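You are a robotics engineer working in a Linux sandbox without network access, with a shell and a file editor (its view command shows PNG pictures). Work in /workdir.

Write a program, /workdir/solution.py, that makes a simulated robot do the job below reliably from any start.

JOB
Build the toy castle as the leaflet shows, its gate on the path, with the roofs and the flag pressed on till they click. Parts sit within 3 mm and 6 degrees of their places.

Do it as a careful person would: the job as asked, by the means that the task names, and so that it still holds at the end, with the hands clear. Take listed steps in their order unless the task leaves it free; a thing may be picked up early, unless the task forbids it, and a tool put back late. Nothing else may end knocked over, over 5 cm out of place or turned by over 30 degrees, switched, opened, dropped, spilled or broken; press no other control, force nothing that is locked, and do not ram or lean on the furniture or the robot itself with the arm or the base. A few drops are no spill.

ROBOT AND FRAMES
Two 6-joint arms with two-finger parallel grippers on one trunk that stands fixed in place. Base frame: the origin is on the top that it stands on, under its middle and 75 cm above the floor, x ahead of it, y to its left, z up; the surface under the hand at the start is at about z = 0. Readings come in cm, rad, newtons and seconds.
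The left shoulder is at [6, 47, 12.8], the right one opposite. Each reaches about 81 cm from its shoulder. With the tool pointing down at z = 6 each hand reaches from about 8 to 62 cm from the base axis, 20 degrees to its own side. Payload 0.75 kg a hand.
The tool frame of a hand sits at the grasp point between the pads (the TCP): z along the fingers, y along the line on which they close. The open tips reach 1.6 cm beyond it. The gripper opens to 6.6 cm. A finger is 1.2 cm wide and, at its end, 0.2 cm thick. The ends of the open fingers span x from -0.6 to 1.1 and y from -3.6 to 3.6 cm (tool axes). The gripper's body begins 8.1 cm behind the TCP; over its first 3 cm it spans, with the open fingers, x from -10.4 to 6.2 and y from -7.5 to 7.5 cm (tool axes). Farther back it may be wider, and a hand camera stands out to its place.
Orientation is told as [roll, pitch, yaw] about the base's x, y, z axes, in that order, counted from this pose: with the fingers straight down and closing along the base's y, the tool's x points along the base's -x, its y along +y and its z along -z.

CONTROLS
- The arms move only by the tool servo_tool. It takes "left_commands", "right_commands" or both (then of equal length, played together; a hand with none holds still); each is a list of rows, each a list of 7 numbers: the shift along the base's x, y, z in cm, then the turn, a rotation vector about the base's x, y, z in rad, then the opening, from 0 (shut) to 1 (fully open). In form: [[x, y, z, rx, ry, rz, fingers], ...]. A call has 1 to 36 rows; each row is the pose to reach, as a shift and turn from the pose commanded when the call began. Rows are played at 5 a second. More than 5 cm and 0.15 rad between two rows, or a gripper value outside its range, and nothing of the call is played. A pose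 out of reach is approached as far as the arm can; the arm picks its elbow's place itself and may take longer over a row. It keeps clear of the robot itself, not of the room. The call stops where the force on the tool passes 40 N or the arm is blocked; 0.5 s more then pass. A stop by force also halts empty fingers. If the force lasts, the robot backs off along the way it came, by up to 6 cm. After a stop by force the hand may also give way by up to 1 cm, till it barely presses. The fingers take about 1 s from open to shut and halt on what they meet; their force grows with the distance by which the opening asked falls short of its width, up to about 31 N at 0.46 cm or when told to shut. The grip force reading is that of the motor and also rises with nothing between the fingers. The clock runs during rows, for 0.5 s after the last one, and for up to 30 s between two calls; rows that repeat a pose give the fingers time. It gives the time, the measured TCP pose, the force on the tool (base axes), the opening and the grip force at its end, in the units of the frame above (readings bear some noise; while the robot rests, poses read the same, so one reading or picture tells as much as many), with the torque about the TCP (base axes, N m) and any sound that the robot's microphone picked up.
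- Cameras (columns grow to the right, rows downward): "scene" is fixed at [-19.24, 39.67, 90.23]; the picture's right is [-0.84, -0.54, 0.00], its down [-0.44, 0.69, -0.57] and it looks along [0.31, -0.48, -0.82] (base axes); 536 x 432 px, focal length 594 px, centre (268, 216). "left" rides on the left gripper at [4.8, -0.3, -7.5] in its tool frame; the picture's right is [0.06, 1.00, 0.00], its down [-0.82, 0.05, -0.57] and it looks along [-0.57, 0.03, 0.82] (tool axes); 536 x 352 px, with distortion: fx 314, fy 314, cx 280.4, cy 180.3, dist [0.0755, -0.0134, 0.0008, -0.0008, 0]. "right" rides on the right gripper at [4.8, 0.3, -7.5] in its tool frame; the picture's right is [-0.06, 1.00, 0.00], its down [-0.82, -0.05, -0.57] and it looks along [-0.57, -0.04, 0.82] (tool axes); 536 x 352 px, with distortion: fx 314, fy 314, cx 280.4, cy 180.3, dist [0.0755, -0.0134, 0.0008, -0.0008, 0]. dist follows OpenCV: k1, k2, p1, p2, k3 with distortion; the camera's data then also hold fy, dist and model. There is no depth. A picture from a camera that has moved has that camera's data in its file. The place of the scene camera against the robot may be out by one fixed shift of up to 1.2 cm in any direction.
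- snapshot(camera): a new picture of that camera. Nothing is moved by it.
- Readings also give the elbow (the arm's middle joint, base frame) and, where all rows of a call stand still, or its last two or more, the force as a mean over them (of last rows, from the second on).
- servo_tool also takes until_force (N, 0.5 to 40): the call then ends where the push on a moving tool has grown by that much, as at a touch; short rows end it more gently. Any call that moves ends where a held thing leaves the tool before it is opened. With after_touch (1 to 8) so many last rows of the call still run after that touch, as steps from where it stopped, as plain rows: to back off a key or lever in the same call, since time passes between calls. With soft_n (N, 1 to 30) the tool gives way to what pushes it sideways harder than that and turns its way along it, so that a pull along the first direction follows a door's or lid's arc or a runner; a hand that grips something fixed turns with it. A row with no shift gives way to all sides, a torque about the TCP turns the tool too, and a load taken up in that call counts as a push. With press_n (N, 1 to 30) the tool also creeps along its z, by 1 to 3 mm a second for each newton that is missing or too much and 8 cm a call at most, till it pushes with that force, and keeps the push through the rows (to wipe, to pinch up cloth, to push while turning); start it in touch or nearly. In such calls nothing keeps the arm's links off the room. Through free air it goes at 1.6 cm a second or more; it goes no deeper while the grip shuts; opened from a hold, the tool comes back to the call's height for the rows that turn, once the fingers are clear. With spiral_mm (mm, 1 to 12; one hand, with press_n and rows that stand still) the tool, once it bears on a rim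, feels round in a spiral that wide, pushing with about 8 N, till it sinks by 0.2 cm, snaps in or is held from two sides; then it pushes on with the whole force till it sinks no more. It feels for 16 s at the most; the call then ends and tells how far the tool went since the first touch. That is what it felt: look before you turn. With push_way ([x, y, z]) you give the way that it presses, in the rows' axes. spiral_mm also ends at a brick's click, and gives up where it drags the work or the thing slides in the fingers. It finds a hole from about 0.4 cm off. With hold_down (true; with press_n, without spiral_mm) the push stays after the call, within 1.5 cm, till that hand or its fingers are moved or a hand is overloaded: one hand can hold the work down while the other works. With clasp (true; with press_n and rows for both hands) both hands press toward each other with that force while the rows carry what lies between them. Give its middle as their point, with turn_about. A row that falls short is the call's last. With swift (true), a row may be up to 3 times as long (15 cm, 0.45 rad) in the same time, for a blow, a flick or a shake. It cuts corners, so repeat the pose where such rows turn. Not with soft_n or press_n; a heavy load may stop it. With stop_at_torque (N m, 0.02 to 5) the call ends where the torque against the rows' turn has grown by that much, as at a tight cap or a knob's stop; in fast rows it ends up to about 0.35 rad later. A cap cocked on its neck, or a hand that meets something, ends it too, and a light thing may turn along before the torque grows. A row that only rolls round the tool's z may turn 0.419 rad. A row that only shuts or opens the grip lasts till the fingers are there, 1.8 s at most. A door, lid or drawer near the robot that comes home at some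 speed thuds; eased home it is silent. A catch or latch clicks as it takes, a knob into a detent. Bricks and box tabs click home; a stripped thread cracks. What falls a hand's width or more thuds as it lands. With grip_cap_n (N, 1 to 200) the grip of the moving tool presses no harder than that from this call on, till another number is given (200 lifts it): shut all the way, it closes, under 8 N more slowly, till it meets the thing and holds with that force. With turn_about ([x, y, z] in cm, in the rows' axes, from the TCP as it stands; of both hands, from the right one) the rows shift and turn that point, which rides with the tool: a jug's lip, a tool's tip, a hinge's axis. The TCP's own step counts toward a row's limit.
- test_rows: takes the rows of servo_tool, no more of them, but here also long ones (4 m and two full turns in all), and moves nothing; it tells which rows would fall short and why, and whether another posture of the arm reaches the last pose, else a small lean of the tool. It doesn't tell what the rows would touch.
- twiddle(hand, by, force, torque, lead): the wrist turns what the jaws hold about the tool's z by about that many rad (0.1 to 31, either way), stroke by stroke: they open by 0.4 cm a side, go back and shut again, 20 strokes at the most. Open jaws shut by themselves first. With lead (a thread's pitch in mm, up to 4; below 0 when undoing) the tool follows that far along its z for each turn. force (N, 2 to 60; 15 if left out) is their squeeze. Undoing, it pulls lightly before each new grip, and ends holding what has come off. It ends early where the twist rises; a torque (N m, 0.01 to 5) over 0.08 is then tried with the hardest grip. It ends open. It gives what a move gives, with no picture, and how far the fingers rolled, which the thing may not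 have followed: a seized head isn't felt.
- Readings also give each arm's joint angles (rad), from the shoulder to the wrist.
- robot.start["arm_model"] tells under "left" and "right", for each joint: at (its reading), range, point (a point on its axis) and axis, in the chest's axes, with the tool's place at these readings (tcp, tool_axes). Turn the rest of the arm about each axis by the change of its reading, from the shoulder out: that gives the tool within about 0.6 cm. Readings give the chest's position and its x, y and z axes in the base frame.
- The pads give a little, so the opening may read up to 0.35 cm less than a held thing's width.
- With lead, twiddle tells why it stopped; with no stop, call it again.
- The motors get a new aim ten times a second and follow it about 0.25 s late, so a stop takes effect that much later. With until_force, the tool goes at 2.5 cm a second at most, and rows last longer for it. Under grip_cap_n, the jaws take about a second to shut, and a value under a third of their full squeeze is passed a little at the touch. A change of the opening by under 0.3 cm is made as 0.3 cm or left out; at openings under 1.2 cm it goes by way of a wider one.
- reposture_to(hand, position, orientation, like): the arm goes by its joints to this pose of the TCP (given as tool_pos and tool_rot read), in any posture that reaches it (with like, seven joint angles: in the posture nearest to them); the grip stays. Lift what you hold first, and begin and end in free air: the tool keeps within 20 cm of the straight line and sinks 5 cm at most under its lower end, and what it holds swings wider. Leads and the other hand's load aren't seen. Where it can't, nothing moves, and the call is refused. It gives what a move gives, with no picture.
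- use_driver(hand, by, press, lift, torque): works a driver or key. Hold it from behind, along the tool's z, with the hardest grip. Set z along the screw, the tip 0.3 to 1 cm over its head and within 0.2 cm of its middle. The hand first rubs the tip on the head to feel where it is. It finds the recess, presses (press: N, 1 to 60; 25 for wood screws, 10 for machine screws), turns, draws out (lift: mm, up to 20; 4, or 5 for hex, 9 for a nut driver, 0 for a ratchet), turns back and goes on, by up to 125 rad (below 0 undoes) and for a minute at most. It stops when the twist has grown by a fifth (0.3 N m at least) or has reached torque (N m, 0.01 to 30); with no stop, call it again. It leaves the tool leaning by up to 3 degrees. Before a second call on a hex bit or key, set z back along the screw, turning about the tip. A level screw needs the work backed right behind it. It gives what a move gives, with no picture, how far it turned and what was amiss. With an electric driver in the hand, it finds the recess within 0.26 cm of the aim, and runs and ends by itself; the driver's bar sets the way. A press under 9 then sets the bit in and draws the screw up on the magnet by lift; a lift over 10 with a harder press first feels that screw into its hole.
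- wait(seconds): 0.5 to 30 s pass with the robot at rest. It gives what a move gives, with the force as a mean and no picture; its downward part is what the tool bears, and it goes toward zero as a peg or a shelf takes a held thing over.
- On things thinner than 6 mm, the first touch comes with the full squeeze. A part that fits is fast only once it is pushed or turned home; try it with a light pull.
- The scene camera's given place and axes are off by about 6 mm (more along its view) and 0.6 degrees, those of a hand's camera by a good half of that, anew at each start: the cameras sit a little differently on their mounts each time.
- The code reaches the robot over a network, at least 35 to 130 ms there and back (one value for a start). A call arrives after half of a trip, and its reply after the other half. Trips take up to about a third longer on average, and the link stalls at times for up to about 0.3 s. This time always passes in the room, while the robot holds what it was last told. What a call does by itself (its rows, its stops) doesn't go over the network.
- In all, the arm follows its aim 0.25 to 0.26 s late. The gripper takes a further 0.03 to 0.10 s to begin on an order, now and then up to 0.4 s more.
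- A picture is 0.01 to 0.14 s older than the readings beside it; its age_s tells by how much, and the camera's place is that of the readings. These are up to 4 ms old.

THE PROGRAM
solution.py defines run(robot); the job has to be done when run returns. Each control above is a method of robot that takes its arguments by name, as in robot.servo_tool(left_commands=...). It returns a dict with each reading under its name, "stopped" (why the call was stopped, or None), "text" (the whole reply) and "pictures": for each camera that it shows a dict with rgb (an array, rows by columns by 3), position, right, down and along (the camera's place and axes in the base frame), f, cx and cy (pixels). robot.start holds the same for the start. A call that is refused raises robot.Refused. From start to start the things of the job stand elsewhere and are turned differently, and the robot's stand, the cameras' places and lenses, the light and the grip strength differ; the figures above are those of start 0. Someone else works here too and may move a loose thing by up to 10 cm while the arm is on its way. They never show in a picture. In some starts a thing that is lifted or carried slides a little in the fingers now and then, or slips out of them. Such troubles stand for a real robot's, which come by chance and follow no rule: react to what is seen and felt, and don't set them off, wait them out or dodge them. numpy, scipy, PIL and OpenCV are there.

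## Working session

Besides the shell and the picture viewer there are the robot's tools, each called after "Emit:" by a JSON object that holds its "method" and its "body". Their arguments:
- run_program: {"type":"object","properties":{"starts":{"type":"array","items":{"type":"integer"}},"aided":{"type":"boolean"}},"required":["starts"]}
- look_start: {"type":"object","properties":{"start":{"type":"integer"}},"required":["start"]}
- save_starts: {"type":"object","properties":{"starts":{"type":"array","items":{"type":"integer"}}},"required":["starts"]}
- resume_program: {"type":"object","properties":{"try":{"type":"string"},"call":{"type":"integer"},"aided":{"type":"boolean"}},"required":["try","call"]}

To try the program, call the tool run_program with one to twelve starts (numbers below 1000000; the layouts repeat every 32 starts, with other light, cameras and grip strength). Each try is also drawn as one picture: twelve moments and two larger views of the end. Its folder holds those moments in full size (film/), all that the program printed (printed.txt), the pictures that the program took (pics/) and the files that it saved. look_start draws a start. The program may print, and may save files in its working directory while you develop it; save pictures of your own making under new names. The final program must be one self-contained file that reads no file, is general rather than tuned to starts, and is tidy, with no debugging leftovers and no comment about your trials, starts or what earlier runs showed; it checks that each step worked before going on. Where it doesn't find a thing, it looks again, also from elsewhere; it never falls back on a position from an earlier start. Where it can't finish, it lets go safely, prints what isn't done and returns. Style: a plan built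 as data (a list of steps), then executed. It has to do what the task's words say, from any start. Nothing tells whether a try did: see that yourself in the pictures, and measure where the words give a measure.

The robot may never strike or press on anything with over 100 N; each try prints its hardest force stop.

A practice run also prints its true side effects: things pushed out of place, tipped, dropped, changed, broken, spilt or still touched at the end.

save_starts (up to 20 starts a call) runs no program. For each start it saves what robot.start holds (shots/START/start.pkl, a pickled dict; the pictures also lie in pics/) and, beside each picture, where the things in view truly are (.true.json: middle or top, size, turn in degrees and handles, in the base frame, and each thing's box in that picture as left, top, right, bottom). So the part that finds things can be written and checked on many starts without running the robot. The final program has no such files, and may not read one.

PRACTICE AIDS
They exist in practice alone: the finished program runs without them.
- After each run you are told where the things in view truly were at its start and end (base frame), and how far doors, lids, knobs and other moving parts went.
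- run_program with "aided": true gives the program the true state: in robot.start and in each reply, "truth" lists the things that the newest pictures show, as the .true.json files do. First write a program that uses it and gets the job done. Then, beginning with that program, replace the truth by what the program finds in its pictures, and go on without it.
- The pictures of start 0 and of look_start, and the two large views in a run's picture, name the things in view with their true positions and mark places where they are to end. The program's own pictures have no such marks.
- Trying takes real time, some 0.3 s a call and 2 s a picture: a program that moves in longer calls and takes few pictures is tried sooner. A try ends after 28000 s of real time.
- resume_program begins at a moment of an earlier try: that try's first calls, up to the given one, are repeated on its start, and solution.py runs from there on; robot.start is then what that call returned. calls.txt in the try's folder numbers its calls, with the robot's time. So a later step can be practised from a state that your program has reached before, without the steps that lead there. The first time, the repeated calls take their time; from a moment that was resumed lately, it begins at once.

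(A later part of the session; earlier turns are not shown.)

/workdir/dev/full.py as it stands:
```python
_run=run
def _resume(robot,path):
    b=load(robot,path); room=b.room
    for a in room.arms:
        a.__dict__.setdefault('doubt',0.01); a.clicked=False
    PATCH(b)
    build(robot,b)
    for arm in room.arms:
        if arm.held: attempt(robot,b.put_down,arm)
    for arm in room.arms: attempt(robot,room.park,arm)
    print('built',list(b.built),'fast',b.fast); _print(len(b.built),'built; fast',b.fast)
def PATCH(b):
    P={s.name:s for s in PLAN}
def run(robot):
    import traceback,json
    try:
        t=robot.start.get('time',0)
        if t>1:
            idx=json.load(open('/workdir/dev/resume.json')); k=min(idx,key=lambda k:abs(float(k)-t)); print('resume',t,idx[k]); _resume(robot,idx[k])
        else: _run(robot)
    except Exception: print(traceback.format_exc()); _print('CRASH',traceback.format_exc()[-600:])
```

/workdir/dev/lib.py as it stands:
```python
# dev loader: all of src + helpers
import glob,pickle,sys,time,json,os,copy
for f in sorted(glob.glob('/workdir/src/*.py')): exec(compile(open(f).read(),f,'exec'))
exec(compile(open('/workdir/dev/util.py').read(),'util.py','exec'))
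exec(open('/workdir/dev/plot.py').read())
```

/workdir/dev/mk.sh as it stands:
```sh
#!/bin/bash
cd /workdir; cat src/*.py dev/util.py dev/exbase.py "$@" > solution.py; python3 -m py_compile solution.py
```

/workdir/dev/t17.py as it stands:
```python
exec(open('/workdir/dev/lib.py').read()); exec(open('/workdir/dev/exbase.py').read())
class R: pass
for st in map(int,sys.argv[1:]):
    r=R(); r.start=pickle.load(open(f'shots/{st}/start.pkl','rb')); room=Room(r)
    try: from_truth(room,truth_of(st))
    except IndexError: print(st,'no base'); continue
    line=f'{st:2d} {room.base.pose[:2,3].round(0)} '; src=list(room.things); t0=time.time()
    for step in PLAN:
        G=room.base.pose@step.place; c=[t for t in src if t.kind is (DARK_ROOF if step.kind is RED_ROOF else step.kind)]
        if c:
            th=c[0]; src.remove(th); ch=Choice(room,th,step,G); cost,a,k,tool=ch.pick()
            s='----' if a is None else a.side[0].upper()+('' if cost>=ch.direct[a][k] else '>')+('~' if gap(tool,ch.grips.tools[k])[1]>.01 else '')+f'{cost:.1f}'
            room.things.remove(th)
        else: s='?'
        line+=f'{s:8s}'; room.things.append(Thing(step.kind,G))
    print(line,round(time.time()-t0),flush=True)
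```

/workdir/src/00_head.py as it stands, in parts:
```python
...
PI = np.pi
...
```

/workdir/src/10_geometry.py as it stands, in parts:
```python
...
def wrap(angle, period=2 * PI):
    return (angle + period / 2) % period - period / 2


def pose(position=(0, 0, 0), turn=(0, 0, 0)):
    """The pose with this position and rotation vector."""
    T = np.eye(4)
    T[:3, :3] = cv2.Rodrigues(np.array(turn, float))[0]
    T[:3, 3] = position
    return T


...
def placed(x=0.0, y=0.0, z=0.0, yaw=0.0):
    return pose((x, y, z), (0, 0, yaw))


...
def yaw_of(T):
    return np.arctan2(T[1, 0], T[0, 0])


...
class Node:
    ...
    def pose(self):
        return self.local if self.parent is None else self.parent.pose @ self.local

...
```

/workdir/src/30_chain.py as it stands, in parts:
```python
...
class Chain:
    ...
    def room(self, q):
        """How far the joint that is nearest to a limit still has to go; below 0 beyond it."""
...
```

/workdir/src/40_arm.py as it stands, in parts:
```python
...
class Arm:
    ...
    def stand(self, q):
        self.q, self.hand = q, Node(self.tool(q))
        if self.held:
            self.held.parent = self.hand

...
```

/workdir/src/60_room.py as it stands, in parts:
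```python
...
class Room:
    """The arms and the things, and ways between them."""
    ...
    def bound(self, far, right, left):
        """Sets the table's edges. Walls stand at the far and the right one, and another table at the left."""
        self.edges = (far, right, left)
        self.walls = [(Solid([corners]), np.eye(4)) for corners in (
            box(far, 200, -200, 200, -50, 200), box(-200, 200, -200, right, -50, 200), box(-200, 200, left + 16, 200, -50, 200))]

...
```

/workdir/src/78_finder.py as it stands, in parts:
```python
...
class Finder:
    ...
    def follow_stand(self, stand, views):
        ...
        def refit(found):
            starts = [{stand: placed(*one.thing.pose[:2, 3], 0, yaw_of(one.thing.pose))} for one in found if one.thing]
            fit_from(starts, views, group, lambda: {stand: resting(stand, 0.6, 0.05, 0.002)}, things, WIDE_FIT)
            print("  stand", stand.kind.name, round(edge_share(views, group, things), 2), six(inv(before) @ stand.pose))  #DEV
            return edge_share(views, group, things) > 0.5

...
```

```bash
cd /workdir && python3 - <<'E'
p='src/78_finder.py'; s=open(p).read()
s=s.replace('''            starts = [{stand: placed(*one.thing.pose[:2, 3], 0, yaw_of(one.thing.pose))} for one in found if one.thing]
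''','''            starts = [{stand: placed(*T[:2, 3], 0, yaw_of(before) + wrap(yaw_of(T) - yaw_of(before), 2 * PI / len(stand.kind.alike)))}
                      for T in (one.thing.pose for one in found if one.thing)]
''')
open(p,'w').write(s)
s=open('dev/t17.py').read().replace("room=Room(r)\n","room=Room(r); room.bound(64,-62.5,54)\n"); open('dev/t17.py','w').write(s)
E
dev/mk.sh dev/full.py; (python3 dev/t17.py $(seq 0 2 31) > /tmp/a.txt 2>&1 &  python3 dev/t17.py $(seq 1 2 31) > /tmp/b.txt 2>&1; wait); sort -n /tmp/a.txt /tmp/b.txt
```

```text
   reply left 0.0 {'arm_model': {'left': {'at': [0.06021, -0.14765, 0.0, 1.63171, 0.00105, 1.66871, 0.05812], 'range': [[-3.05433, 3.05433], [-1.81514, 1.22173], [0.0, 0.0], [0.03491, 3.10669], [-3.05433, 3.05433], [-1.8326, 2.19911], [-3.05433, 3.05433]], 'point': [[6.0, 47.0, -4.8], [6.0, 47.0, 0.0], [6.0, 47.0, 0.0], [7.47, 46.91, 30.55], [27.36, 45.71, 32.29], [37.31, 45.11, 33.16], [37.19, 45.11, 22.68]], 'axis': [[0.0, 0.0, -1.0], [0.0601, 0.9982, 0.0], [0.0, 0.0, 0.0], [0.0601, 0.9982, 0.0], [-0.9944, 0.0599, -0.0867], [0.0602, 0.9982, -0.0011], [0.011, 0.0004, 0.9999]], 'slides': [False, False, False, False, False, False, False], 'tcp': [37.09, 45.11, 13.18], 'tool_axes': [[-0.9999, 0.0013, 0.0102], [0.0013, 1.0, -0.0004], [-0.0102, -0.0004, -0.9999]]}, 'right': {'at': [0.00052, -0.06807, 0.0, 1.72927, 0.0007, 1.49156, 0.00209], 'range': [[-3.05433, 3.05433], [-1.81514, 1.22173], [0.0, 0.0], [0.03491, 3.10669], [-3.05433, 3.05433], [-1.8326, 2.19911], [-3.05433, 3.05433]], 'point': [[6.0, -47.0, -4.8], [6.0, -47.0, 0.0], [6.0, -47.0, 0.0], [9.9, -47.0, 30.34], [29.82, -46.99, 28.54], [39.78, -46.98, 27.64], [39.66, -46.98, 17.16]], 'axis': [[0.0, 0.0, 1.0], [-0.0005, 1.0, 0.0], [0.0, 0.0, 0.0], [-0.0005, 1.0, 0.0],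 [0.9959, 0.0005, -0.0901], [-0.0004, 1.0, 0.0006], [-0.0111, 0.0006, -0.9999]], 'slides': [False, False, False, False, False, False, False], 'tcp': [39.56, -46.97, 7.66], 'tool_axes': [[-0.9999, 0.0025, 0.0103], [0.0025, 1.0, 0.0006], [-0.0103, 0.0006, -0.9999]]}}}
   reply left 0.0 {'arm_model': {'left': {'at': [0.44104, 0.14643, 0.0, 1.4371, -0.00087, 1.57027, 0.4379], 'range': [[-3.05433, 3.05433], [-1.81514, 1.22173], [0.0, 0.0], [0.03491, 3.10669], [-3.05433, 3.05433], [-1.8326, 2.19911], [-3.05433, 3.05433]], 'point': [[6.0, 47.0, -4.8], [6.0, 47.0, 0.0], [6.0, 47.0, 0.0], [15.28, 42.62, 28.81], [33.37, 34.08, 28.56], [42.41, 29.81, 28.43], [42.3, 29.87, 17.96]], 'axis': [[0.0, 0.0, -1.0], [0.4269, 0.9043, 0.0], [0.0, 0.0, 0.0], [0.4269, 0.9043, 0.0], [-0.9042, 0.4268, 0.0127], [0.4269, 0.9043, 0.0009], [0.0105, -0.006, 0.9999]], 'slides': [False, False, False, False, False, False, False], 'tcp': [42.21, 29.93, 8.46], 'tool_axes': [[-1.0, 0.0023, 0.0098], [0.0024, 1.0, 0.0059], [-0.0097, 0.006, -0.9999]]}, 'right': {'at': [0.00157, -0.06842, 0.0, 1.71758, -0.00157, 1.50273, 0.0014], 'range': [[-3.05433, 3.05433], [-1.81514, 1.22173], [0.0, 0.0], [0.03491, 3.10669], [-3.05433, 3.05433], [-1.8326, 2.19911], [-3.05433, 3.05433]], 'point': [[6.0, -47.0, -4.8], [6.0, -47.0, 0.0], [6.0, -47.0, 0.0], [9.89, -46.99, 30.34], [29.83, -46.96, 28.78], [39.8, -46.94, 28.0], [39.69, -46.96, 17.52]], 'axis': [[0.0, 0.0, 1.0], [-0.0016, 1.0, 0.0], [0.0, 0.0, 0.0], [-0.0016, 1.0, 0.0], [0.9969, 0.0016, -0.0782], [-0.0018, 1.0, -0.0016], [-0.0101, -0.0016, -0.9999]], 'slides': [False, False, False, False, False, False, False], 'tcp': [39.6, -46.98, 8.02], 'tool_axes': [[-1.0, 0.0004, 0.0093], [0.0004, 1.0, -0.0016], [-0.0093, -0.0016, -1.0]]}}}
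   reply left 0.0 {'arm_model': {'left': {'at': [0.51365, -0.22009, 0.0, 1.63276, -0.00035, 1.73974, 0.51156], 'range': [[-3.05433, 3.05433], [-1.81514, 1.22173], [0.0, 0.0], [0.03491, 3.10669], [-3.05433, 3.05433], [-1.8326, 2.19911], [-3.05433, 3.05433]], 'point': [[6.0, 47.0, -4.8], [6.0, 47.0, 0.0], [6.0, 47.0, 0.0], [5.36, 47.36, 30.58], [22.56, 37.66, 33.73], [31.16, 32.8, 35.3], [31.06, 32.86, 24.83]], 'axis': [[0.0, 0.0, -1.0], [0.4913, 0.871, 0.0], [0.0, 0.0, 0.0], [0.4913, 0.871, 0.0], [-0.8601, 0.4852, -0.1573], [0.4913, 0.871, 0.0003], [0.0094, -0.0056, 0.9999]], 'slides': [False, False, False, False, False, False, False], 'tcp': [30.98, 32.92, 15.33], 'tool_axes': [[-1.0, 0.0013, 0.0087], [0.0013, 1.0, 0.0056], [-0.0086, 0.0056, -0.9999]]}, 'right': {'at': [1.10881, 0.64996, 0.0, 0.65188, 0.00035, 1.85389, 1.10584], 'range': [[-3.05433, 3.05433], [-1.81514, 1.22173], [0.0, 0.0], [0.03491, 3.10669], [-3.05433, 3.05433], [-1.8326, 2.19911], [-3.05433, 3.05433]], 'point': [[6.0, -47.0, -4.8], [6.0, -47.0, 0.0], [6.0, -47.0, 0.0], [16.21, -26.5, 20.28], [24.8, -9.25, 25.6], [29.1, -0.62, 28.25], [29.03, -0.75, 17.78]], 'axis': [[0.0, 0.0, 1.0], [-0.8951, 0.4458, 0.0], [0.0, 0.0, 0.0], [-0.8951, 0.4458, 0.0], [0.4298, 0.8629, 0.2657], [-0.8952, 0.4457, 0.0004], [-0.0067, -0.0125, -0.9999]], 'slides': [False, False, False, False, False, False, False], 'tcp': [28.97, -0.87, 8.28], 'tool_axes': [[-1.0, -0.0022, 0.0059], [-0.0022, 0.9999, -0.0125], [-0.0059, -0.0125, -0.9999]]}}}
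   reply left 0.0 {'arm_model': {'left': {'at': [0.58661, 0.02339, 0.0, 1.46974, -0.00087, 1.65894, 0.58573], 'range': [[-3.05433, 3.05433], [-1.81514, 1.22173], [0.0, 0.0], [0.03491, 3.10669], [-3.05433, 3.05433], [-1.8326, 2.19911], [-3.05433, 3.05433]], 'point': [[6.0, 47.0, -4.8], [6.0, 47.0, 0.0], [6.0, 47.0, 0.0], [11.54, 43.31, 29.86], [28.15, 32.28, 31.41], [36.45, 26.76, 32.18], [36.37, 26.83, 21.71]], 'axis': [[0.0, 0.0, -1.0], [0.5536, 0.8328, 0.0], [0.0, 0.0, 0.0], [0.5536, 0.8328, 0.0], [-0.8303, 0.5519, -0.0775], [0.5535, 0.8328, 0.0008], [0.0083, -0.0065, 0.9999]], 'slides': [False, False, False, False, False, False, False], 'tcp': [36.3, 26.89, 12.21], 'tool_axes': [[-1.0, 0.0001, 0.0075], [0.0001, 1.0, 0.0065], [-0.0075, 0.0065, -1.0]]}, 'right': {'at': [0.00279, -0.06842, 0.0, 1.5886, -0.00262, 1.63223, -0.00262], 'range': [[-3.05433, 3.05433], [-1.81514, 1.22173], [0.0, 0.0], [0.03491, 3.10669], [-3.05433, 3.05433], [-1.8326, 2.19911], [-3.05433, 3.05433]], 'point': [[6.0, -47.0, -4.8], [6.0, -47.0, 0.0], [6.0, -47.0, 0.0], [9.89, -46.99, 30.34], [29.86, -46.93, 31.35], [39.85, -46.9, 31.86], [39.74, -46.93, 21.38]], 'axis': [[0.0, 0.0, 1.0], [-0.0029, 1.0, 0.0], [0.0, 0.0, 0.0], [-0.0029, 1.0, 0.0], [0.9987, 0.0029, 0.0506], [-0.0027, 1.0, -0.0025], [-0.0109, -0.0026, -0.9999]], 'slides': [False, False, False, False, False, False, False], 'tcp': [39.64, -46.95, 11.88], 'tool_axes': [[-0.9999, -0.0046, 0.0101], [-0.0046, 1.0, -0.0025], [-0.0101, -0.0026, -0.9999]]}}}
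   reply left 0.0 {'arm_model': {'left': {'at': [0.60022, 0.02915, 0.0, 1.58808, -0.00087, 1.53729, 0.59917], 'range': [[-3.05433, 3.05433], [-1.81514, 1.22173], [0.0, 0.0], [0.03491, 3.10669], [-3.05433, 3.05433], [-1.8326, 2.19911], [-3.05433, 3.05433]], 'point': [[6.0, 47.0, -4.8], [6.0, 47.0, 0.0], [6.0, 47.0, 0.0], [11.64, 43.14, 29.82], [28.12, 31.86, 28.89], [36.37, 26.22, 28.42], [36.26, 26.3, 17.95]], 'axis': [[0.0, 0.0, -1.0], [0.5648, 0.8253, 0.0], [0.0, 0.0, 0.0], [0.5648, 0.8253, 0.0], [-0.8244, 0.5642, 0.0465], [0.5648, 0.8252, 0.0009], [0.0102, -0.0081, 0.9999]], 'slides': [False, False, False, False, False, False, False], 'tcp': [36.17, 26.38, 8.45], 'tool_axes': [[-1.0, 0.0002, 0.0094], [0.0003, 1.0, 0.0081], [-0.0094, 0.0081, -0.9999]]}, 'right': {'at': [0.9697, 0.64769, 0.0, 0.65869, 0.0007, 1.85057, 0.96761], 'range': [[-3.05433, 3.05433], [-1.81514, 1.22173], [0.0, 0.0], [0.03491, 3.10669], [-3.05433, 3.05433], [-1.8326, 2.19911], [-3.05433, 3.05433]], 'point': [[6.0, -47.0, -4.8], [6.0, -47.0, 0.0], [6.0, -47.0, 0.0], [18.92, -28.16, 20.33], [29.84, -12.24, 25.56], [35.3, -4.28, 28.18], [35.2, -4.4, 17.7]], 'axis': [[0.0, 0.0, 1.0], [-0.8247, 0.5656, 0.0], [0.0, 0.0, 0.0], [-0.8247, 0.5656, 0.0], [0.5459, 0.796, 0.2614], [-0.8248, 0.5654, 0.0007], [-0.0093, -0.0123, -0.9999]], 'slides': [False, False, False, False, False, False, False], 'tcp': [35.12, -4.52, 8.2], 'tool_axes': [[-1.0, -0.0014, 0.0085], [-0.0015, 0.9999, -0.0122], [-0.0085, -0.0122, -0.9999]]}}}
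   reply left 0.0 {'arm_model': {'left': {'at': [0.63076, -0.21555, 0.0, 1.57115, -0.00035, 1.79402, 0.63129], 'range': [[-3.05433, 3.05433], [-1.81514, 1.22173], [0.0, 0.0], [0.03491, 3.10669], [-3.05433, 3.05433], [-1.8326, 2.19911], [-3.05433, 3.05433]], 'point': [[6.0, 47.0, -4.8], [6.0, 47.0, 0.0], [6.0, 47.0, 0.0], [5.52, 47.35, 30.58], [21.3, 35.83, 34.85], [29.19, 30.07, 36.99], [29.12, 30.12, 26.51]], 'axis': [[0.0, 0.0, -1.0], [0.5897, 0.8076, 0.0], [0.0, 0.0, 0.0], [0.5897, 0.8076, 0.0], [-0.789, 0.5761, -0.2135], [0.5897, 0.8076, 0.0004], [0.0063, -0.005, 1.0]], 'slides': [False, False, False, False, False, False, False], 'tcp': [29.07, 30.17, 17.01], 'tool_axes': [[-1.0, -0.0015, 0.0055], [-0.0015, 1.0, 0.0051], [-0.0055, 0.005, -1.0]]}, 'right': {'at': [0.0007, -0.06807, 0.0, 1.72823, -0.00157, 1.49121, 0.00157], 'range': [[-3.05433, 3.05433], [-1.81514, 1.22173], [0.0, 0.0], [0.03491, 3.10669], [-3.05433, 3.05433], [-1.8326, 2.19911], [-3.05433, 3.05433]], 'point': [[6.0, -47.0, -4.8], [6.0, -47.0, 0.0], [6.0, -47.0, 0.0], [9.9, -47.0, 30.34], [29.82, -46.98, 28.55], [39.78, -46.98, 27.66], [39.68, -46.99, 17.19]], 'axis': [[0.0, 0.0, 1.0], [-0.0007, 1.0, 0.0], [0.0, 0.0, 0.0], [-0.0007, 1.0, 0.0], [0.996, 0.0007, -0.0893], [-0.0008, 1.0, -0.0016], [-0.0099, -0.0016, -1.0]], 'slides': [False, False, False, False, False, False, False], 'tcp': [39.59, -47.01, 7.69], 'tool_axes': [[-1.0, 0.0016, 0.0091], [0.0016, 1.0, -0.0016], [-0.0091, -0.0016, -1.0]]}}}
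   reply left 0.0 {'arm_model': {'left': {'at': [0.63094, -0.21084, 0.0, 1.5235, 0.00157, 1.83644, 0.62919], 'range': [[-3.05433, 3.05433], [-1.81514, 1.22173], [0.0, 0.0], [0.03491, 3.10669], [-3.05433, 3.05433], [-1.8326, 2.19911], [-3.05433, 3.05433]], 'point': [[6.0, 47.0, -4.8], [6.0, 47.0, 0.0], [6.0, 47.0, 0.0], [5.63, 47.27, 30.59], [21.25, 35.86, 35.69], [29.06, 30.16, 38.24], [28.98, 30.19, 27.77]], 'axis': [[0.0, 0.0, -1.0], [0.5898, 0.8075, 0.0], [0.0, 0.0, 0.0], [0.5898, 0.8075, 0.0], [-0.7808, 0.5703, -0.2552], [0.5902, 0.8073, -0.0015], [0.007, -0.0032, 1.0]], 'slides': [False, False, False, False, False, False, False], 'tcp': [28.93, 30.22, 18.27], 'tool_axes': [[-1.0, 0.0014, 0.0062], [0.0014, 1.0, 0.0032], [-0.0062, 0.0032, -1.0]]}, 'right': {'at': [-0.00209, -0.06912, 0.0, 1.72962, 0.0014, 1.49069, -0.00401], 'range': [[-3.05433, 3.05433], [-1.81514, 1.22173], [0.0, 0.0], [0.03491, 3.10669], [-3.05433, 3.05433], [-1.8326, 2.19911], [-3.05433, 3.05433]], 'point': [[6.0, -47.0, -4.8], [6.0, -47.0, 0.0], [6.0, -47.0, 0.0], [9.87, -47.01, 30.34], [29.79, -47.05, 28.55], [39.75, -47.07, 27.66], [39.65, -47.05, 17.18]], 'axis': [[0.0, 0.0, 1.0], [0.002, 1.0, 0.0], [0.0, 0.0, 0.0], [0.002, 1.0, 0.0], [0.996, -0.002, -0.0895], [0.0022, 1.0, 0.0013], [-0.0096, 0.0014, -1.0]], 'slides': [False, False, False, False, False, False, False], 'tcp': [39.56, -47.04, 7.68], 'tool_axes': [[-1.0, -0.001, 0.0088], [-0.001, 1.0, 0.0014], [-0.0088, 0.0014, -1.0]]}}}
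   reply left 0.0 {'arm_model': {'left': {'at': [0.63565, -0.1412, 0.0, 1.34303, -0.0007, 1.95128, 0.63495], 'range': [[-3.05433, 3.05433], [-1.81514, 1.22173], [0.0, 0.0], [0.03491, 3.10669], [-3.05433, 3.05433], [-1.8326, 2.19911], [-3.05433, 3.05433]], 'point': [[6.0, 47.0, -4.8], [6.0, 47.0, 0.0], [6.0, 47.0, 0.0], [7.35, 46.01, 30.54], [22.36, 34.93, 37.76], [29.86, 29.4, 41.36], [29.77, 29.47, 30.89]], 'axis': [[0.0, 0.0, -1.0], [0.5937, 0.8047, 0.0], [0.0, 0.0, 0.0], [0.5937, 0.8047, 0.0], [-0.7506, 0.5537, -0.3606], [0.5935, 0.8048, 0.0006], [0.0089, -0.0073, 0.9999]], 'slides': [False, False, False, False, False, False, False], 'tcp': [29.69, 29.54, 21.39], 'tool_axes': [[-1.0, -0.0004, 0.0081], [-0.0003, 1.0, 0.0073], [-0.0081, 0.0073, -0.9999]]}, 'right': {'at': [0.97407, 0.68155, 0.0, 0.599, 0.00052, 1.87797, 0.9725], 'range': [[-3.05433, 3.05433], [-1.81514, 1.22173], [0.0, 0.0], [0.03491, 3.10669], [-3.05433, 3.05433], [-1.8326, 2.19911], [-3.05433, 3.05433]], 'point': [[6.0, -47.0, -4.8], [6.0, -47.0, 0.0], [6.0, -47.0, 0.0], [19.22, -27.54, 19.55], [29.99, -11.69, 25.27], [35.37, -3.76, 28.13], [35.27, -3.9, 17.66]], 'axis': [[0.0, 0.0, 1.0], [-0.8272, 0.5619, 0.0], [0.0, 0.0, 0.0], [-0.8272, 0.5619, 0.0], [0.5384, 0.7926, 0.2861], [-0.8273, 0.5617, 0.0006], [-0.01, -0.0137, -0.9999]], 'slides': [False, False, False, False, False, False, False], 'tcp': [35.18, -4.03, 8.16], 'tool_axes': [[-1.0, -0.001, 0.0092], [-0.0011, 0.9999, -0.0137], [-0.0092, -0.0137, -0.9999]]}}}
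   reply left 0.0 {'arm_model': {'left': {'at': [0.6435, -0.09844, 0.0, 1.31022, 0.00157, 1.93958, 0.64315], 'range': [[-3.05433, 3.05433], [-1.81514, 1.22173], [0.0, 0.0], [0.03491, 3.10669], [-3.05433, 3.05433], [-1.8326, 2.19911], [-3.05433, 3.05433]], 'point': [[6.0, 47.0, -4.8], [6.0, 47.0, 0.0], [6.0, 47.0, 0.0], [8.38, 45.21, 30.44], [23.36, 33.98, 37.47], [30.85, 28.36, 40.98], [30.76, 28.41, 30.51]], 'axis': [[0.0, 0.0, -1.0], [0.6, 0.8, 0.0], [0.0, 0.0, 0.0], [0.6, 0.8, 0.0], [-0.749, 0.5618, -0.3514], [0.6005, 0.7996, -0.0015], [0.0087, -0.0047, 1.0]], 'slides': [False, False, False, False, False, False, False], 'tcp': [30.68, 28.46, 21.01], 'tool_axes': [[-1.0, 0.0001, 0.0079], [0.0001, 1.0, 0.0047], [-0.0079, 0.0047, -1.0]]}, 'right': {'at': [0.98873, 0.8957, 0.0, 0.20106, 0.00105, 2.0663, 0.98716], 'range': [[-3.05433, 3.05433], [-1.81514, 1.22173], [0.0, 0.0], [0.03491, 3.10669], [-3.05433, 3.05433], [-1.8326, 2.19911], [-3.05433, 3.05433]], 'point': [[6.0, -47.0, -4.8], [6.0, -47.0, 0.0], [6.0, -47.0, 0.0], [20.92, -24.33, 14.1], [30.71, -9.46, 23.23], [35.6, -2.03, 27.79], [35.47, -2.21, 17.32]], 'axis': [[0.0, 0.0, 1.0], [-0.8353, 0.5498, 0.0], [0.0, 0.0, 0.0], [-0.8353, 0.5498, 0.0], [0.4892, 0.7432, 0.4564], [-0.8356, 0.5494, 0.001], [-0.0126, -0.0174, -0.9998]], 'slides': [False, False, False, False, False, False, False], 'tcp': [35.35, -2.38, 7.82], 'tool_axes': [[-0.9999, -0.0012, 0.0118], [-0.0014, 0.9998, -0.0174], [-0.0118, -0.0174, -0.9998]]}}}
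   reply left 0.0 {'arm_model': {'left': {'at': [0.65677, -0.0651, 0.0, 1.40499, -0.00017, 1.8113, 0.65572], 'range': [[-3.05433, 3.05433], [-1.81514, 1.22173], [0.0, 0.0], [0.03491, 3.10669], [-3.05433, 3.05433], [-1.8326, 2.19911], [-3.05433, 3.05433]], 'point': [[6.0, 47.0, -4.8], [6.0, 47.0, 0.0], [6.0, 47.0, 0.0], [9.16, 44.56, 30.33], [24.58, 32.68, 34.9], [32.29, 26.73, 37.19], [32.21, 26.8, 26.72]], 'axis': [[0.0, 0.0, -1.0], [0.6106, 0.792, 0.0], [0.0, 0.0, 0.0], [0.6106, 0.792, 0.0], [-0.7709, 0.5944, -0.2289], [0.6106, 0.792, 0.0001], [0.0076, -0.006, 1.0]], 'slides': [False, False, False, False, False, False, False], 'tcp': [32.15, 26.85, 17.22], 'tool_axes': [[-1.0, 0.0003, 0.0068], [0.0003, 1.0, 0.006], [-0.0068, 0.006, -1.0]]}, 'right': {'at': [-0.00244, -0.04433, 0.0, 1.39853, 0.00087, 1.79943, -0.00332], 'range': [[-3.05433, 3.05433], [-1.81514, 1.22173], [0.0, 0.0], [0.03491, 3.10669], [-3.05433, 3.05433], [-1.8326, 2.19911], [-3.05433, 3.05433]], 'point': [[6.0, -47.0, -4.8], [6.0, -47.0, 0.0], [6.0, -47.0, 0.0], [10.62, -47.01, 30.24], [30.15, -47.06, 34.54], [39.92, -47.08, 36.68], [39.79, -47.07, 26.21]], 'axis': [[0.0, 0.0, 1.0], [0.0024, 1.0, 0.0], [0.0, 0.0, 0.0], [0.0024, 1.0, 0.0], [0.9766, -0.0023, 0.2149], [0.0022, 1.0, 0.0008], [-0.0121, 0.0008, -0.9999]], 'slides': [False, False, False, False, False, False, False], 'tcp': [39.69, -47.07, 16.71], 'tool_axes': [[-0.9999, -0.0004, 0.0113], [-0.0004, 1.0, 0.0008], [-0.0113, 0.0008, -0.9999]]}}}
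< truncated lines 11-57 >
...0, 0.0, 0.0], [0.7794, 0.6265, 0.0], [-0.6149, 0.765, -0.1912], [0.7796, 0.6263, -0.0011], [0.0071, -0.0071, 1.0]], 'slides': [False, False, False, False, False, False, False], 'tcp': [32.55, 13.94, 13.38], 'tool_axes': [[-1.0, 0.0001, 0.0063], [0.0001, 1.0, 0.0071], [-0.0063, 0.0071, -1.0]]}, 'right': {'at': [0.92555, 0.39287, 0.0, 1.08193, -0.0007, 1.6804, 0.9245], 'range': [[-3.05433, 3.05433], [-1.81514, 1.22173], [0.0, 0.0], [0.03491, 3.10669], [-3.05433, 3.05433], [-1.8326, 2.19911], [-3.05433, 3.05433]], 'point': [[6.0, -47.0, -4.8], [6.0, -47.0, 0.0], [6.0, -47.0, 0.0], [16.22, -33.43, 25.44], [28.19, -17.52, 27.36], [34.18, -9.57, 28.31], [34.1, -9.69, 17.84]], 'axis': [[0.0, 0.0, 1.0], [-0.7989, 0.6014, 0.0], [0.0, 0.0, 0.0], [-0.7989, 0.6014, 0.0], [0.5987, 0.7952, 0.0959], [-0.7989, 0.6015, -0.0006], [-0.0076, -0.0112, -0.9999]], 'slides': [False, False, False, False, False, False, False], 'tcp': [34.03, -9.8, 8.34], 'tool_axes': [[-1.0, 0.0, 0.0068], [-0.0001, 0.9999, -0.0112], [-0.0068, -0.0112, -0.9999]]}}}
   reply right 0.0 {'arm_model': {'left': {'at': [0.8978, 0.25447, 0.0, 1.28858, 0.00052, 1.61146, 0.89605], 'range': [[-3.05433, 3.05433], [-1.81514, 1.22173], [0.0, 0.0], [0.03491, 3.10669], [-3.05433, 3.05433], [-1.8326, 2.19911], [-3.05433, 3.05433]], 'point': [[6.0, 47.0, -4.8], [6.0, 47.0, 0.0], [6.0, 47.0, 0.0], [14.3, 36.59, 27.54], [26.76, 20.96, 28.09], [32.99, 13.14, 28.37], [32.9, 13.24, 17.9]], 'axis': [[0.0, 0.0, -1.0], [0.782, 0.6233, 0.0], [0.0, 0.0, 0.0], [0.782, 0.6233, 0.0], [-0.6231, 0.7817, -0.0278], [0.782, 0.6233, -0.0005], [0.0084, -0.0097, 0.9999]], 'slides': [False, False, False, False, False, False, False], 'tcp': [32.83, 13.33, 8.4], 'tool_axes': [[-1.0, 0.001, 0.0077], [0.0011, 1.0, 0.0097], [-0.0077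, 0.0097, -0.9999]]}, 'right': {'at': [0.74159, 0.2611, 0.0, 1.27845, 0.00227, 1.61548, 0.73985], 'range': [[-3.05433, 3.05433], [-1.81514, 1.22173], [0.0, 0.0], [0.03491, 3.10669], [-3.05433, 3.05433], [-1.8326, 2.19911], [-3.05433, 3.05433]], 'point': [[6.0, -47.0, -4.8], [6.0, -47.0, 0.0], [6.0, -47.0, 0.0], [15.96, -37.88, 27.45], [30.7, -24.38, 28.07], [38.07, -17.63, 28.38], [37.95, -17.71, 17.91]], 'axis': [[0.0, 0.0, 1.0], [-0.6754, 0.7374, 0.0], [0.0, 0.0, 0.0], [-0.6754, 0.7374, 0.0], [0.7371, 0.6751, 0.0311], [-0.6755, 0.7374, 0.0022], [-0.0115, -0.0075, -0.9999]], 'slides': [False, False, False, False, False, False, False], 'tcp': [37.85, -17.78, 8.41], 'tool_axes': [[-0.9999, -0.0009, 0.0107], [-0.001, 1.0, -0.0075], [-0.0107, -0.0075, -0.9999]]}}}
   reply right 0.0 {'arm_model': {'left': {'at': [0.89797, 0.25709, 0.0, 1.28578, 0.00087, 1.61129, 0.89675], 'range': [[-3.05433, 3.05433], [-1.81514, 1.22173], [0.0, 0.0], [0.03491, 3.10669], [-3.05433, 3.05433], [-1.8326, 2.19911], [-3.05433, 3.05433]], 'point': [[6.0, 47.0, -4.8], [6.0, 47.0, 0.0], [6.0, 47.0, 0.0], [14.34, 36.53, 27.5], [26.8, 20.89, 28.06], [33.03, 13.07, 28.34], [32.94, 13.17, 17.86]], 'axis': [[0.0, 0.0, -1.0], [0.7821, 0.6231, 0.0], [0.0, 0.0, 0.0], [0.7821, 0.6231, 0.0], [-0.6229, 0.7818, -0.0278], [0.7821, 0.6231, -0.0008], [0.0086, -0.0094, 0.9999]], 'slides': [False, False, False, False, False, False, False], 'tcp': [32.87, 13.26, 8.36], 'tool_axes': [[-1.0, 0.0005, 0.0078], [0.0006, 1.0, 0.0094], [-0.0078, 0.0094, -0.9999]]}, 'right': {'at': [0.88506, 0.20141, 0.0, 1.15052, 0.00035, 1.80153, 0.88279], 'range': [[-3.05433, 3.05433], [-1.81514, 1.22173], [0.0, 0.0], [0.03491, 3.10669], [-3.05433, 3.05433], [-1.8326, 2.19911], [-3.05433, 3.05433]], 'point': [[6.0, -47.0, -4.8], [6.0, -47.0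, 0.0], [6.0, -47.0, 0.0], [13.5, -37.84, 28.21], [25.86, -22.73, 32.55], [32.04, -15.18, 34.72], [31.96, -15.27, 24.25]], 'axis': [[0.0, 0.0, 1.0], [-0.7739, 0.6333, 0.0], [0.0, 0.0, 0.0], [-0.7739, 0.6333, 0.0], [0.6182, 0.7554, 0.2172], [-0.774, 0.6332, 0.0003], [-0.0076, -0.0088, -0.9999]], 'slides': [False, False, False, False, False, False, False], 'tcp': [31.9, -15.35, 14.75], 'tool_axes': [[-1.0, -0.0014, 0.0069], [-0.0015, 1.0, -0.0088], [-0.0069, -0.0088, -0.9999]]}}}
   reply right 0.0 {'arm_model': {'left': {'at': [0.89937, 0.28501, 0.0, 1.09327, 0.0, 1.77832, 0.89815], 'range': [[-3.05433, 3.05433], [-1.81514, 1.22173], [0.0, 0.0], [0.03491, 3.10669], [-3.05433, 3.05433], [-1.8326, 2.19911], [-3.05433, 3.05433]], 'point': [[6.0, 47.0, -4.8], [6.0, 47.0, 0.0], [6.0, 47.0, 0.0], [14.8, 35.92, 27.12], [27.02, 20.55, 30.95], [33.12, 12.87, 32.86], [33.02, 12.99, 22.39]], 'axis': [[0.0, 0.0, -1.0], [0.7829, 0.6221, 0.0], [0.0, 0.0, 0.0], [0.7829, 0.6221, 0.0], [-0.6106, 0.7685, -0.1914], [0.7829, 0.6221, 0.0], [0.0093, -0.0117, 0.9999]], 'slides': [False, False, False, False, False, False, False], 'tcp': [32.94, 13.1, 12.89], 'tool_axes': [[-1.0, 0.0004, 0.0085], [0.0005, 0.9999, 0.0117], [-0.0085, 0.0117, -0.9999]]}, 'right': {'at': [0.87092, 0.10612, 0.0, 1.25559, -0.00052, 1.78826, 0.87109], 'range': [[-3.05433, 3.05433], [-1.81514, 1.22173], [0.0, 0.0], [0.03491, 3.10669], [-3.05433, 3.05433], [-1.8326, 2.19911], [-3.05433, 3.05433]], 'point': [[6.0, -47.0, -4.8], [6.0, -47.0, 0.0], [6.0, -47.0, 0.0], [11.86, -40.04, 29.2], [24.46, -25.08, 33.36], [30.76, -17.59, 35.43], [30.71, -17.66, 24.96]], 'axis': [[0.0, 0.0, 1.0], [-0.7649, 0.6441, 0.0], [0.0, 0.0, 0.0], [-0.7649, 0.6441, 0.0], [0.6301, 0.7482, 0.2076], [-0.7648, 0.6442, -0.0005], [-0.0051, -0.0067, -1.0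]], 'slides': [False, False, False, False, False, False, False], 'tcp': [30.67, -17.73, 15.46], 'tool_axes': [[-1.0, 0.0011, 0.0043], [0.001, 1.0, -0.0068], [-0.0043, -0.0067, -1.0]]}}}
   reply right 0.0 {'arm_model': {'left': {'at': [0.906, 0.29374, 0.0, 1.23534, -0.00017, 1.6263, 0.90356], 'range': [[-3.05433, 3.05433], [-1.81514, 1.22173], [0.0, 0.0], [0.03491, 3.10669], [-3.05433, 3.05433], [-1.8326, 2.19911], [-3.05433, 3.05433]], 'point': [[6.0, 47.0, -4.8], [6.0, 47.0, 0.0], [6.0, 47.0, 0.0], [14.87, 35.68, 26.99], [27.2, 19.95, 27.83], [33.36, 12.09, 28.24], [33.28, 12.2, 17.77]], 'axis': [[0.0, 0.0, -1.0], [0.7871, 0.6168, 0.0], [0.0, 0.0, 0.0], [0.7871, 0.6168, 0.0], [-0.6163, 0.7864, -0.0417], [0.7871, 0.6169, 0.0002], [0.0083, -0.0109, 0.9999]], 'slides': [False, False, False, False, False, False, False], 'tcp': [33.2, 12.3, 8.27], 'tool_axes': [[-1.0, 0.0016, 0.0075], [0.0017, 0.9999, 0.0109], [-0.0075, 0.0109, -0.9999]]}, 'right': {'at': [0.00262, -0.06929, 0.0, 1.71915, -0.00279, 1.50133, 0.0014], 'range': [[-3.05433, 3.05433], [-1.81514, 1.22173], [0.0, 0.0], [0.03491, 3.10669], [-3.05433, 3.05433], [-1.8326, 2.19911], [-3.05433, 3.05433]], 'point': [[6.0, -47.0, -4.8], [6.0, -47.0, 0.0], [6.0, -47.0, 0.0], [9.87, -46.99, 30.34], [29.8, -46.94, 28.76], [39.77, -46.91, 27.97], [39.67, -46.94, 17.5]], 'axis': [[0.0, 0.0, 1.0], [-0.0026, 1.0, 0.0], [0.0, 0.0, 0.0], [-0.0026, 1.0, 0.0], [0.9969, 0.0025, -0.0791], [-0.0028, 1.0, -0.0027], [-0.0097, -0.0028, -0.9999]], 'slides': [False, False, False, False, False, False, False], 'tcp': [39.59, -46.97, 8.0], 'tool_axes': [[-1.0, -0.0005, 0.0089], [-0.0005, 1.0, -0.0028], [-0.0089, -0.0028, -1.0]]}}}
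   reply right 0.0 {'arm_model': {'left': {'at': [0.90757, 0.30631, 0.0, 1.21405, 0.00052, 1.63555, 0.90617], 'range': [[-3.05433, 3.05433], [-1.81514, 1.22173], [0.0, 0.0], [0.03491, 3.10669], [-3.05433, 3.05433], [-1.8326, 2.19911], [-3.05433, 3.05433]], 'point': [[6.0, 47.0, -4.8], [6.0, 47.0, 0.0], [6.0, 47.0, 0.0], [15.07, 35.4, 26.81], [27.36, 19.66, 27.82], [33.51, 11.79, 28.32], [33.42, 11.9, 17.85]], 'axis': [[0.0, 0.0, -1.0], [0.788, 0.6157, 0.0], [0.0, 0.0, 0.0], [0.788, 0.6157, 0.0], [-0.6149, 0.787, -0.0504], [0.788, 0.6157, -0.0005], [0.0093, -0.011, 0.9999]], 'slides': [False, False, False, False, False, False, False], 'tcp': [33.34, 12.01, 8.35], 'tool_axes': [[-1.0, 0.0005, 0.0085], [0.0006, 0.9999, 0.011], [-0.0085, 0.011, -0.9999]]}, 'right': {'at': [0.91019, 0.31521, 0.0, 1.20148, 0.00052, 1.63886, 0.9074], 'range': [[-3.05433, 3.05433], [-1.81514, 1.22173], [0.0, 0.0], [0.03491, 3.10669], [-3.05433, 3.05433], [-1.8326, 2.19911], [-3.05433, 3.05433]], 'point': [[6.0, -47.0, -4.8], [6.0, -47.0, 0.0], [6.0, -47.0, 0.0], [15.18, -35.19, 26.68], [27.44, -19.42, 27.76], [33.56, -11.53, 28.3], [33.47, -11.65, 17.83]], 'axis': [[0.0, 0.0, 1.0], [-0.7896, 0.6136, 0.0], [0.0, 0.0, 0.0], [-0.7896, 0.6136, 0.0], [0.6127, 0.7884, 0.0541], [-0.7896, 0.6136, 0.0006], [-0.009, -0.0106, -0.9999]], 'slides': [False, False, False, False, False, False, False], 'tcp': [33.39, -11.75, 8.33], 'tool_axes': [[-1.0, -0.0019, 0.0082], [-0.002, 0.9999, -0.0106], [-0.0082, -0.0106, -0.9999]]}}}
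   reply right 0.0 {'arm_model': {'left': {'at': [0.93166, 0.42656, 0.0, 1.02765, 0.00035, 1.69978, 0.93026], 'range': [[-3.05433, 3.05433], [-1.81514, 1.22173], [0.0, 0.0], [0.03491, 3.10669], [-3.05433, 3.05433], [-1.8326, 2.19911], [-3.05433, 3.05433]], 'point': [[6.0, 47.0, -4.8], [6.0, 47.0, 0.0], [6.0, 47.0, 0.0], [16.64, 32.69, 24.85], [28.49, 16.75, 27.18], [34.41, 8.77, 28.35], [34.33, 8.88, 17.87]], 'axis': [[0.0, 0.0, -1.0], [0.8026, 0.5965, 0.0], [0.0, 0.0, 0.0], [0.8026, 0.5965, 0.0], [-0.5925, 0.7971, -0.1165], [0.8026, 0.5965, -0.0003], [0.0076, -0.0097, 0.9999]], 'slides': [False, False, False, False, False, False, False], 'tcp': [34.27, 8.97, 8.37], 'tool_axes': [[-1.0, 0.0006, 0.0068], [0.0007, 1.0, 0.0097], [-0.0068, 0.0097, -0.9999]]}, 'right': {'at': [0.70162, 0.10507, 0.0, 1.38893, 0.00279, 1.65963, 0.69918], 'range': [[-3.05433, 3.05433], [-1.81514, 1.22173], [0.0, 0.0], [0.03491, 3.10669], [-3.05433, 3.05433], [-1.8326, 2.19911], [-3.05433, 3.05433]], 'point': [[6.0, -47.0, -4.8], [6.0, -47.0, 0.0], [6.0, -47.0, 0.0], [12.93, -41.15, 29.21], [28.16, -28.28, 30.75], [35.77, -21.84, 31.52], [35.66, -21.9, 21.04]], 'axis': [[0.0, 0.0, 1.0], [-0.6455, 0.7638, 0.0], [0.0, 0.0, 0.0], [-0.6455, 0.7638, 0.0], [0.7615, 0.6436, 0.0767], [-0.6456, 0.7637, 0.0028], [-0.0111, -0.0057, -0.9999]], 'slides': [False, False, False, False, False, False, False], 'tcp': [35.56, -21.95, 11.54], 'tool_axes': [[-0.9999, -0.0019, 0.0103], [-0.0019, 1.0, -0.0057], [-0.0103, -0.0057, -0.9999]]}}}
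   reply right 0.0 {'head pan, tilt': [0.119, 1.058], 'arm_model': {'left': {'at': [0.55379, 0.15411, 0.0, 1.42698, -0.0007, 1.57167, 0.55257], 'range': [[-3.05433, 3.05433], [-1.81514, 1.22173], [0.0, 0.0], [0.03491, 3.10669], [-3.05433, 3.05433], [-1.8326, 2.19911], [-3.05433, 3.05433]], 'point': [[6.0, 47.0, -4.8], [6.0, 47.0, 0.0], [6.0, 47.0, 0.0], [14.92, 41.48, 28.73], [31.93, 30.96, 28.53], [40.44, 25.71, 28.42], [40.34, 25.77, 17.95]], 'axis': [[0.0, 0.0, -1.0], [0.5259, 0.8505, 0.0], [0.0, 0.0, 0.0], [0.5259, 0.8505, 0.0], [-0.8505, 0.5259, 0.0104], [0.5259, 0.8505, 0.0007], [0.0092, -0.0065, 0.9999]], 'slides': [False, False, False, False, False, False, False], 'tcp': [40.26, 25.84, 8.45], 'tool_axes': [[-1.0, 0.0004, 0.0085], [0.0005, 1.0, 0.0065], [-0.0085, 0.0065, -0.9999]]}, 'right': {'at': [1.05889, 0.35919, 0.0, 0.93445, 0.00017, 1.8607, 1.05592], 'range': [[-3.05433, 3.05433], [-1.81514, 1.22173], [0.0, 0.0], [0.03491, 3.10669], [-3.05433, 3.05433], [-1.8326, 2.19911], [-3.05433, 3.05433]], 'point': [[6.0, -47.0, -4.8], [6.0, -47.0, 0.0], [6.0, -47.0, 0.0], [13.9, -32.94, 25.99], [23.32, -16.17, 31.47], [28.03, -7.79, 34.2], [27.96, -7.9, 23.73]], 'axis': [[0.0, 0.0, 1.0], [-0.8718, 0.4898, 0.0], [0.0, 0.0, 0.0], [-0.8718, 0.4898, 0.0], [0.4711, 0.8386, 0.2736], [-0.8719, 0.4897, 0.0002], [-0.0064, -0.0111, -0.9999]], 'slides': [False, False, False, False, False, False, False], 'tcp': [27.91, -8.01, 14.23], 'tool_axes': [[-1.0, -0.0023, 0.0056], [-0.0023, 0.9999, -0.011], [-0.0056, -0.0111, -0.9999]]}}}
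 0 [27. -3.] R~3.5   L0.8    L0.8    R0.5    R0.4    R~3.0   R2.3    L1.0    L1.0    L2.0    ----     7
 1 [25. -3.] L0.8    L0.9    L1.2    R1.0    R0.0    R~2.9   R2.3    ----    L2.3    L1.0    R4.2     7
 2 [28. -7.] L1.7    L0.4    L2.8    R0.2    R0.0    R0.2    R1.4    L1.0    L3.3    L2.4    R5.7     4
 3 [26. -5.] L1.9    L0.8    L1.1    R0.4    R0.0    R0.9    R2.0    L3.5    L2.2    L1.9    R3.7     3
 4 [22. -5.] L1.0    L1.3    L2.0    R0.5    R0.1    R1.2    R2.6    L1.7    L2.7    L1.4    R4.4     3
 5 [27. -4.] L1.2    L0.9    L0.8    R0.0    R0.6    R~2.1   R2.0    L1.3    L1.0    L2.2    R>6.2    4
 6 [ 27. -12.] L0.2    R0.7    L~6.9   R0.0    R0.0    R0.2    R1.3    L3.3    L4.1    L1.5    R>5.8    4
 7 [29.  2.] L1.3    L0.4    L0.0    R0.4    R5.2    R0.7    R2.5    L1.0    L0.8    L1.2    R>~8.3   9
 8 [23.  5.] L0.9    L0.0    L0.6    R2.2    R5.4    R>4.9   R5.7    L0.6    L1.0    L1.9    R>5.4    7
 9 [28. -2.] L~7.1   L1.0    L~1.9   R2.6    R0.0    R>5.2   R1.8    L0.6    L2.4    L1.9    R>7.6    5
10 [29. -4.] L0.9    L1.0    L1.1    R0.7    R0.0    R0.7    ?       L1.0    L1.2    L2.0    R>6.1    5
11 [23.  8.] L0.8    L0.0    L>8.4   R5.2    R5.2    R>30.0  R7.0    L0.6    L1.6    L1.1    R>5.9    11
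12 [29. -6.] L1.4    L~2.5   L2.6    R0.8    R0.0    R0.1    R1.4    L0.7    L3.1    L1.9    R>7.7    4
13 [28.  6.] L0.2    L0.2    ?       R1.9    L9.0    ----    R3.0    L1.0    L1.0    L0.6    R>5.3    12
14 [23.  1.] L0.8    L0.6    L1.2    R3.4    R0.4    R>5.6   R2.8    L1.0    L2.0    L1.0    R5.2     6
15 [25. -3.] L0.0    L1.3    L1.5    R0.9    R0.2    R0.2    ?       L2.4    L2.2    L0.6    ----     3
16 [25.  2.] L0.4    L0.4    L0.8    L7.2    R0.4    ----    R2.8    L2.3    L1.6    L1.3    R4.2     11
17 [24. -5.] L1.4    L0.4    L2.3    R0.0    R0.0    R1.1    R2.3    L2.2    L3.0    L1.9    R4.7     4
18 [28. -4.] L0.8    L1.2    L1.1    R0.9    R0.2    R0.5    R1.4    L2.3    L2.2    L1.0    R3.7     3
19 [30. -5.] L1.3    L2.1    L~4.0   R0.8    R0.0    R>6.2   R1.3    L1.0    L2.6    L1.8    ----     4
20 [24.  8.] L1.0    L0.6    L0.7    R>30.0  R1.2    R1.9    R2.9    L1.0    L1.1    ----    R3.9     5
21 [25. -1.] L1.1    L0.7    L0.3    R0.2    R1.6    ?       R1.8    L1.0    L2.1    L2.0    R>5.9    5
22 [19. -1.] L0.8    L1.4    L1.9    R1.3    R1.0    R>~19.9 R4.4    L1.7    L3.4    L1.1    R4.4     5
23 [26. -2.] L0.0    L1.1    L1.6    R1.2    R0.2    R0.2    R1.6    L2.1    L2.0    L0.6    R>5.9    4
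24 [20.  5.] L1.0    L0.0    L1.4    R4.5    R4.7    L~10.3  R5.5    ----    L2.4    L1.2    R>6.0    8
25 [23. -4.] L1.9    L1.5    L0.2    R0.3    R1.1    R0.1    R1.4    L1.9    L1.0    L3.3    R>8.0    10
26 [27. -2.] L1.8    L~3.1   L1.5    R0.7    R0.2    R~4.4   R1.3    L2.0    L1.9    L0.6    ----     3
27 [26. -3.] L1.2    L0.8    L0.9    R0.3    R0.7    R0.8    R2.3    L1.0    L1.1    L2.2    R>6.1    4
28 [22.  3.] L0.2    L~5.5   ?       R>~31.4 R0.7    R0.4    R2.0    L2.2    L1.0    L1.0    ----     7
29 [21. -5.] L~5.4   L2.3    L0.3    R0.2    R0.8    R0.1    R1.4    L3.3    L1.1    L2.8    R>8.5    5
30 [23. -7.] L2.2    L2.0    L0.2    R0.2    R0.5    R0.0    R1.3    R1.8    L2.5    L2.7    ----     3
31 [19.  0.] L1.2    L~2.7   L1.8    R1.6    R1.3    R>11.2  R4.5    L1.1    L2.9    L1.4    R>8.2    6
```

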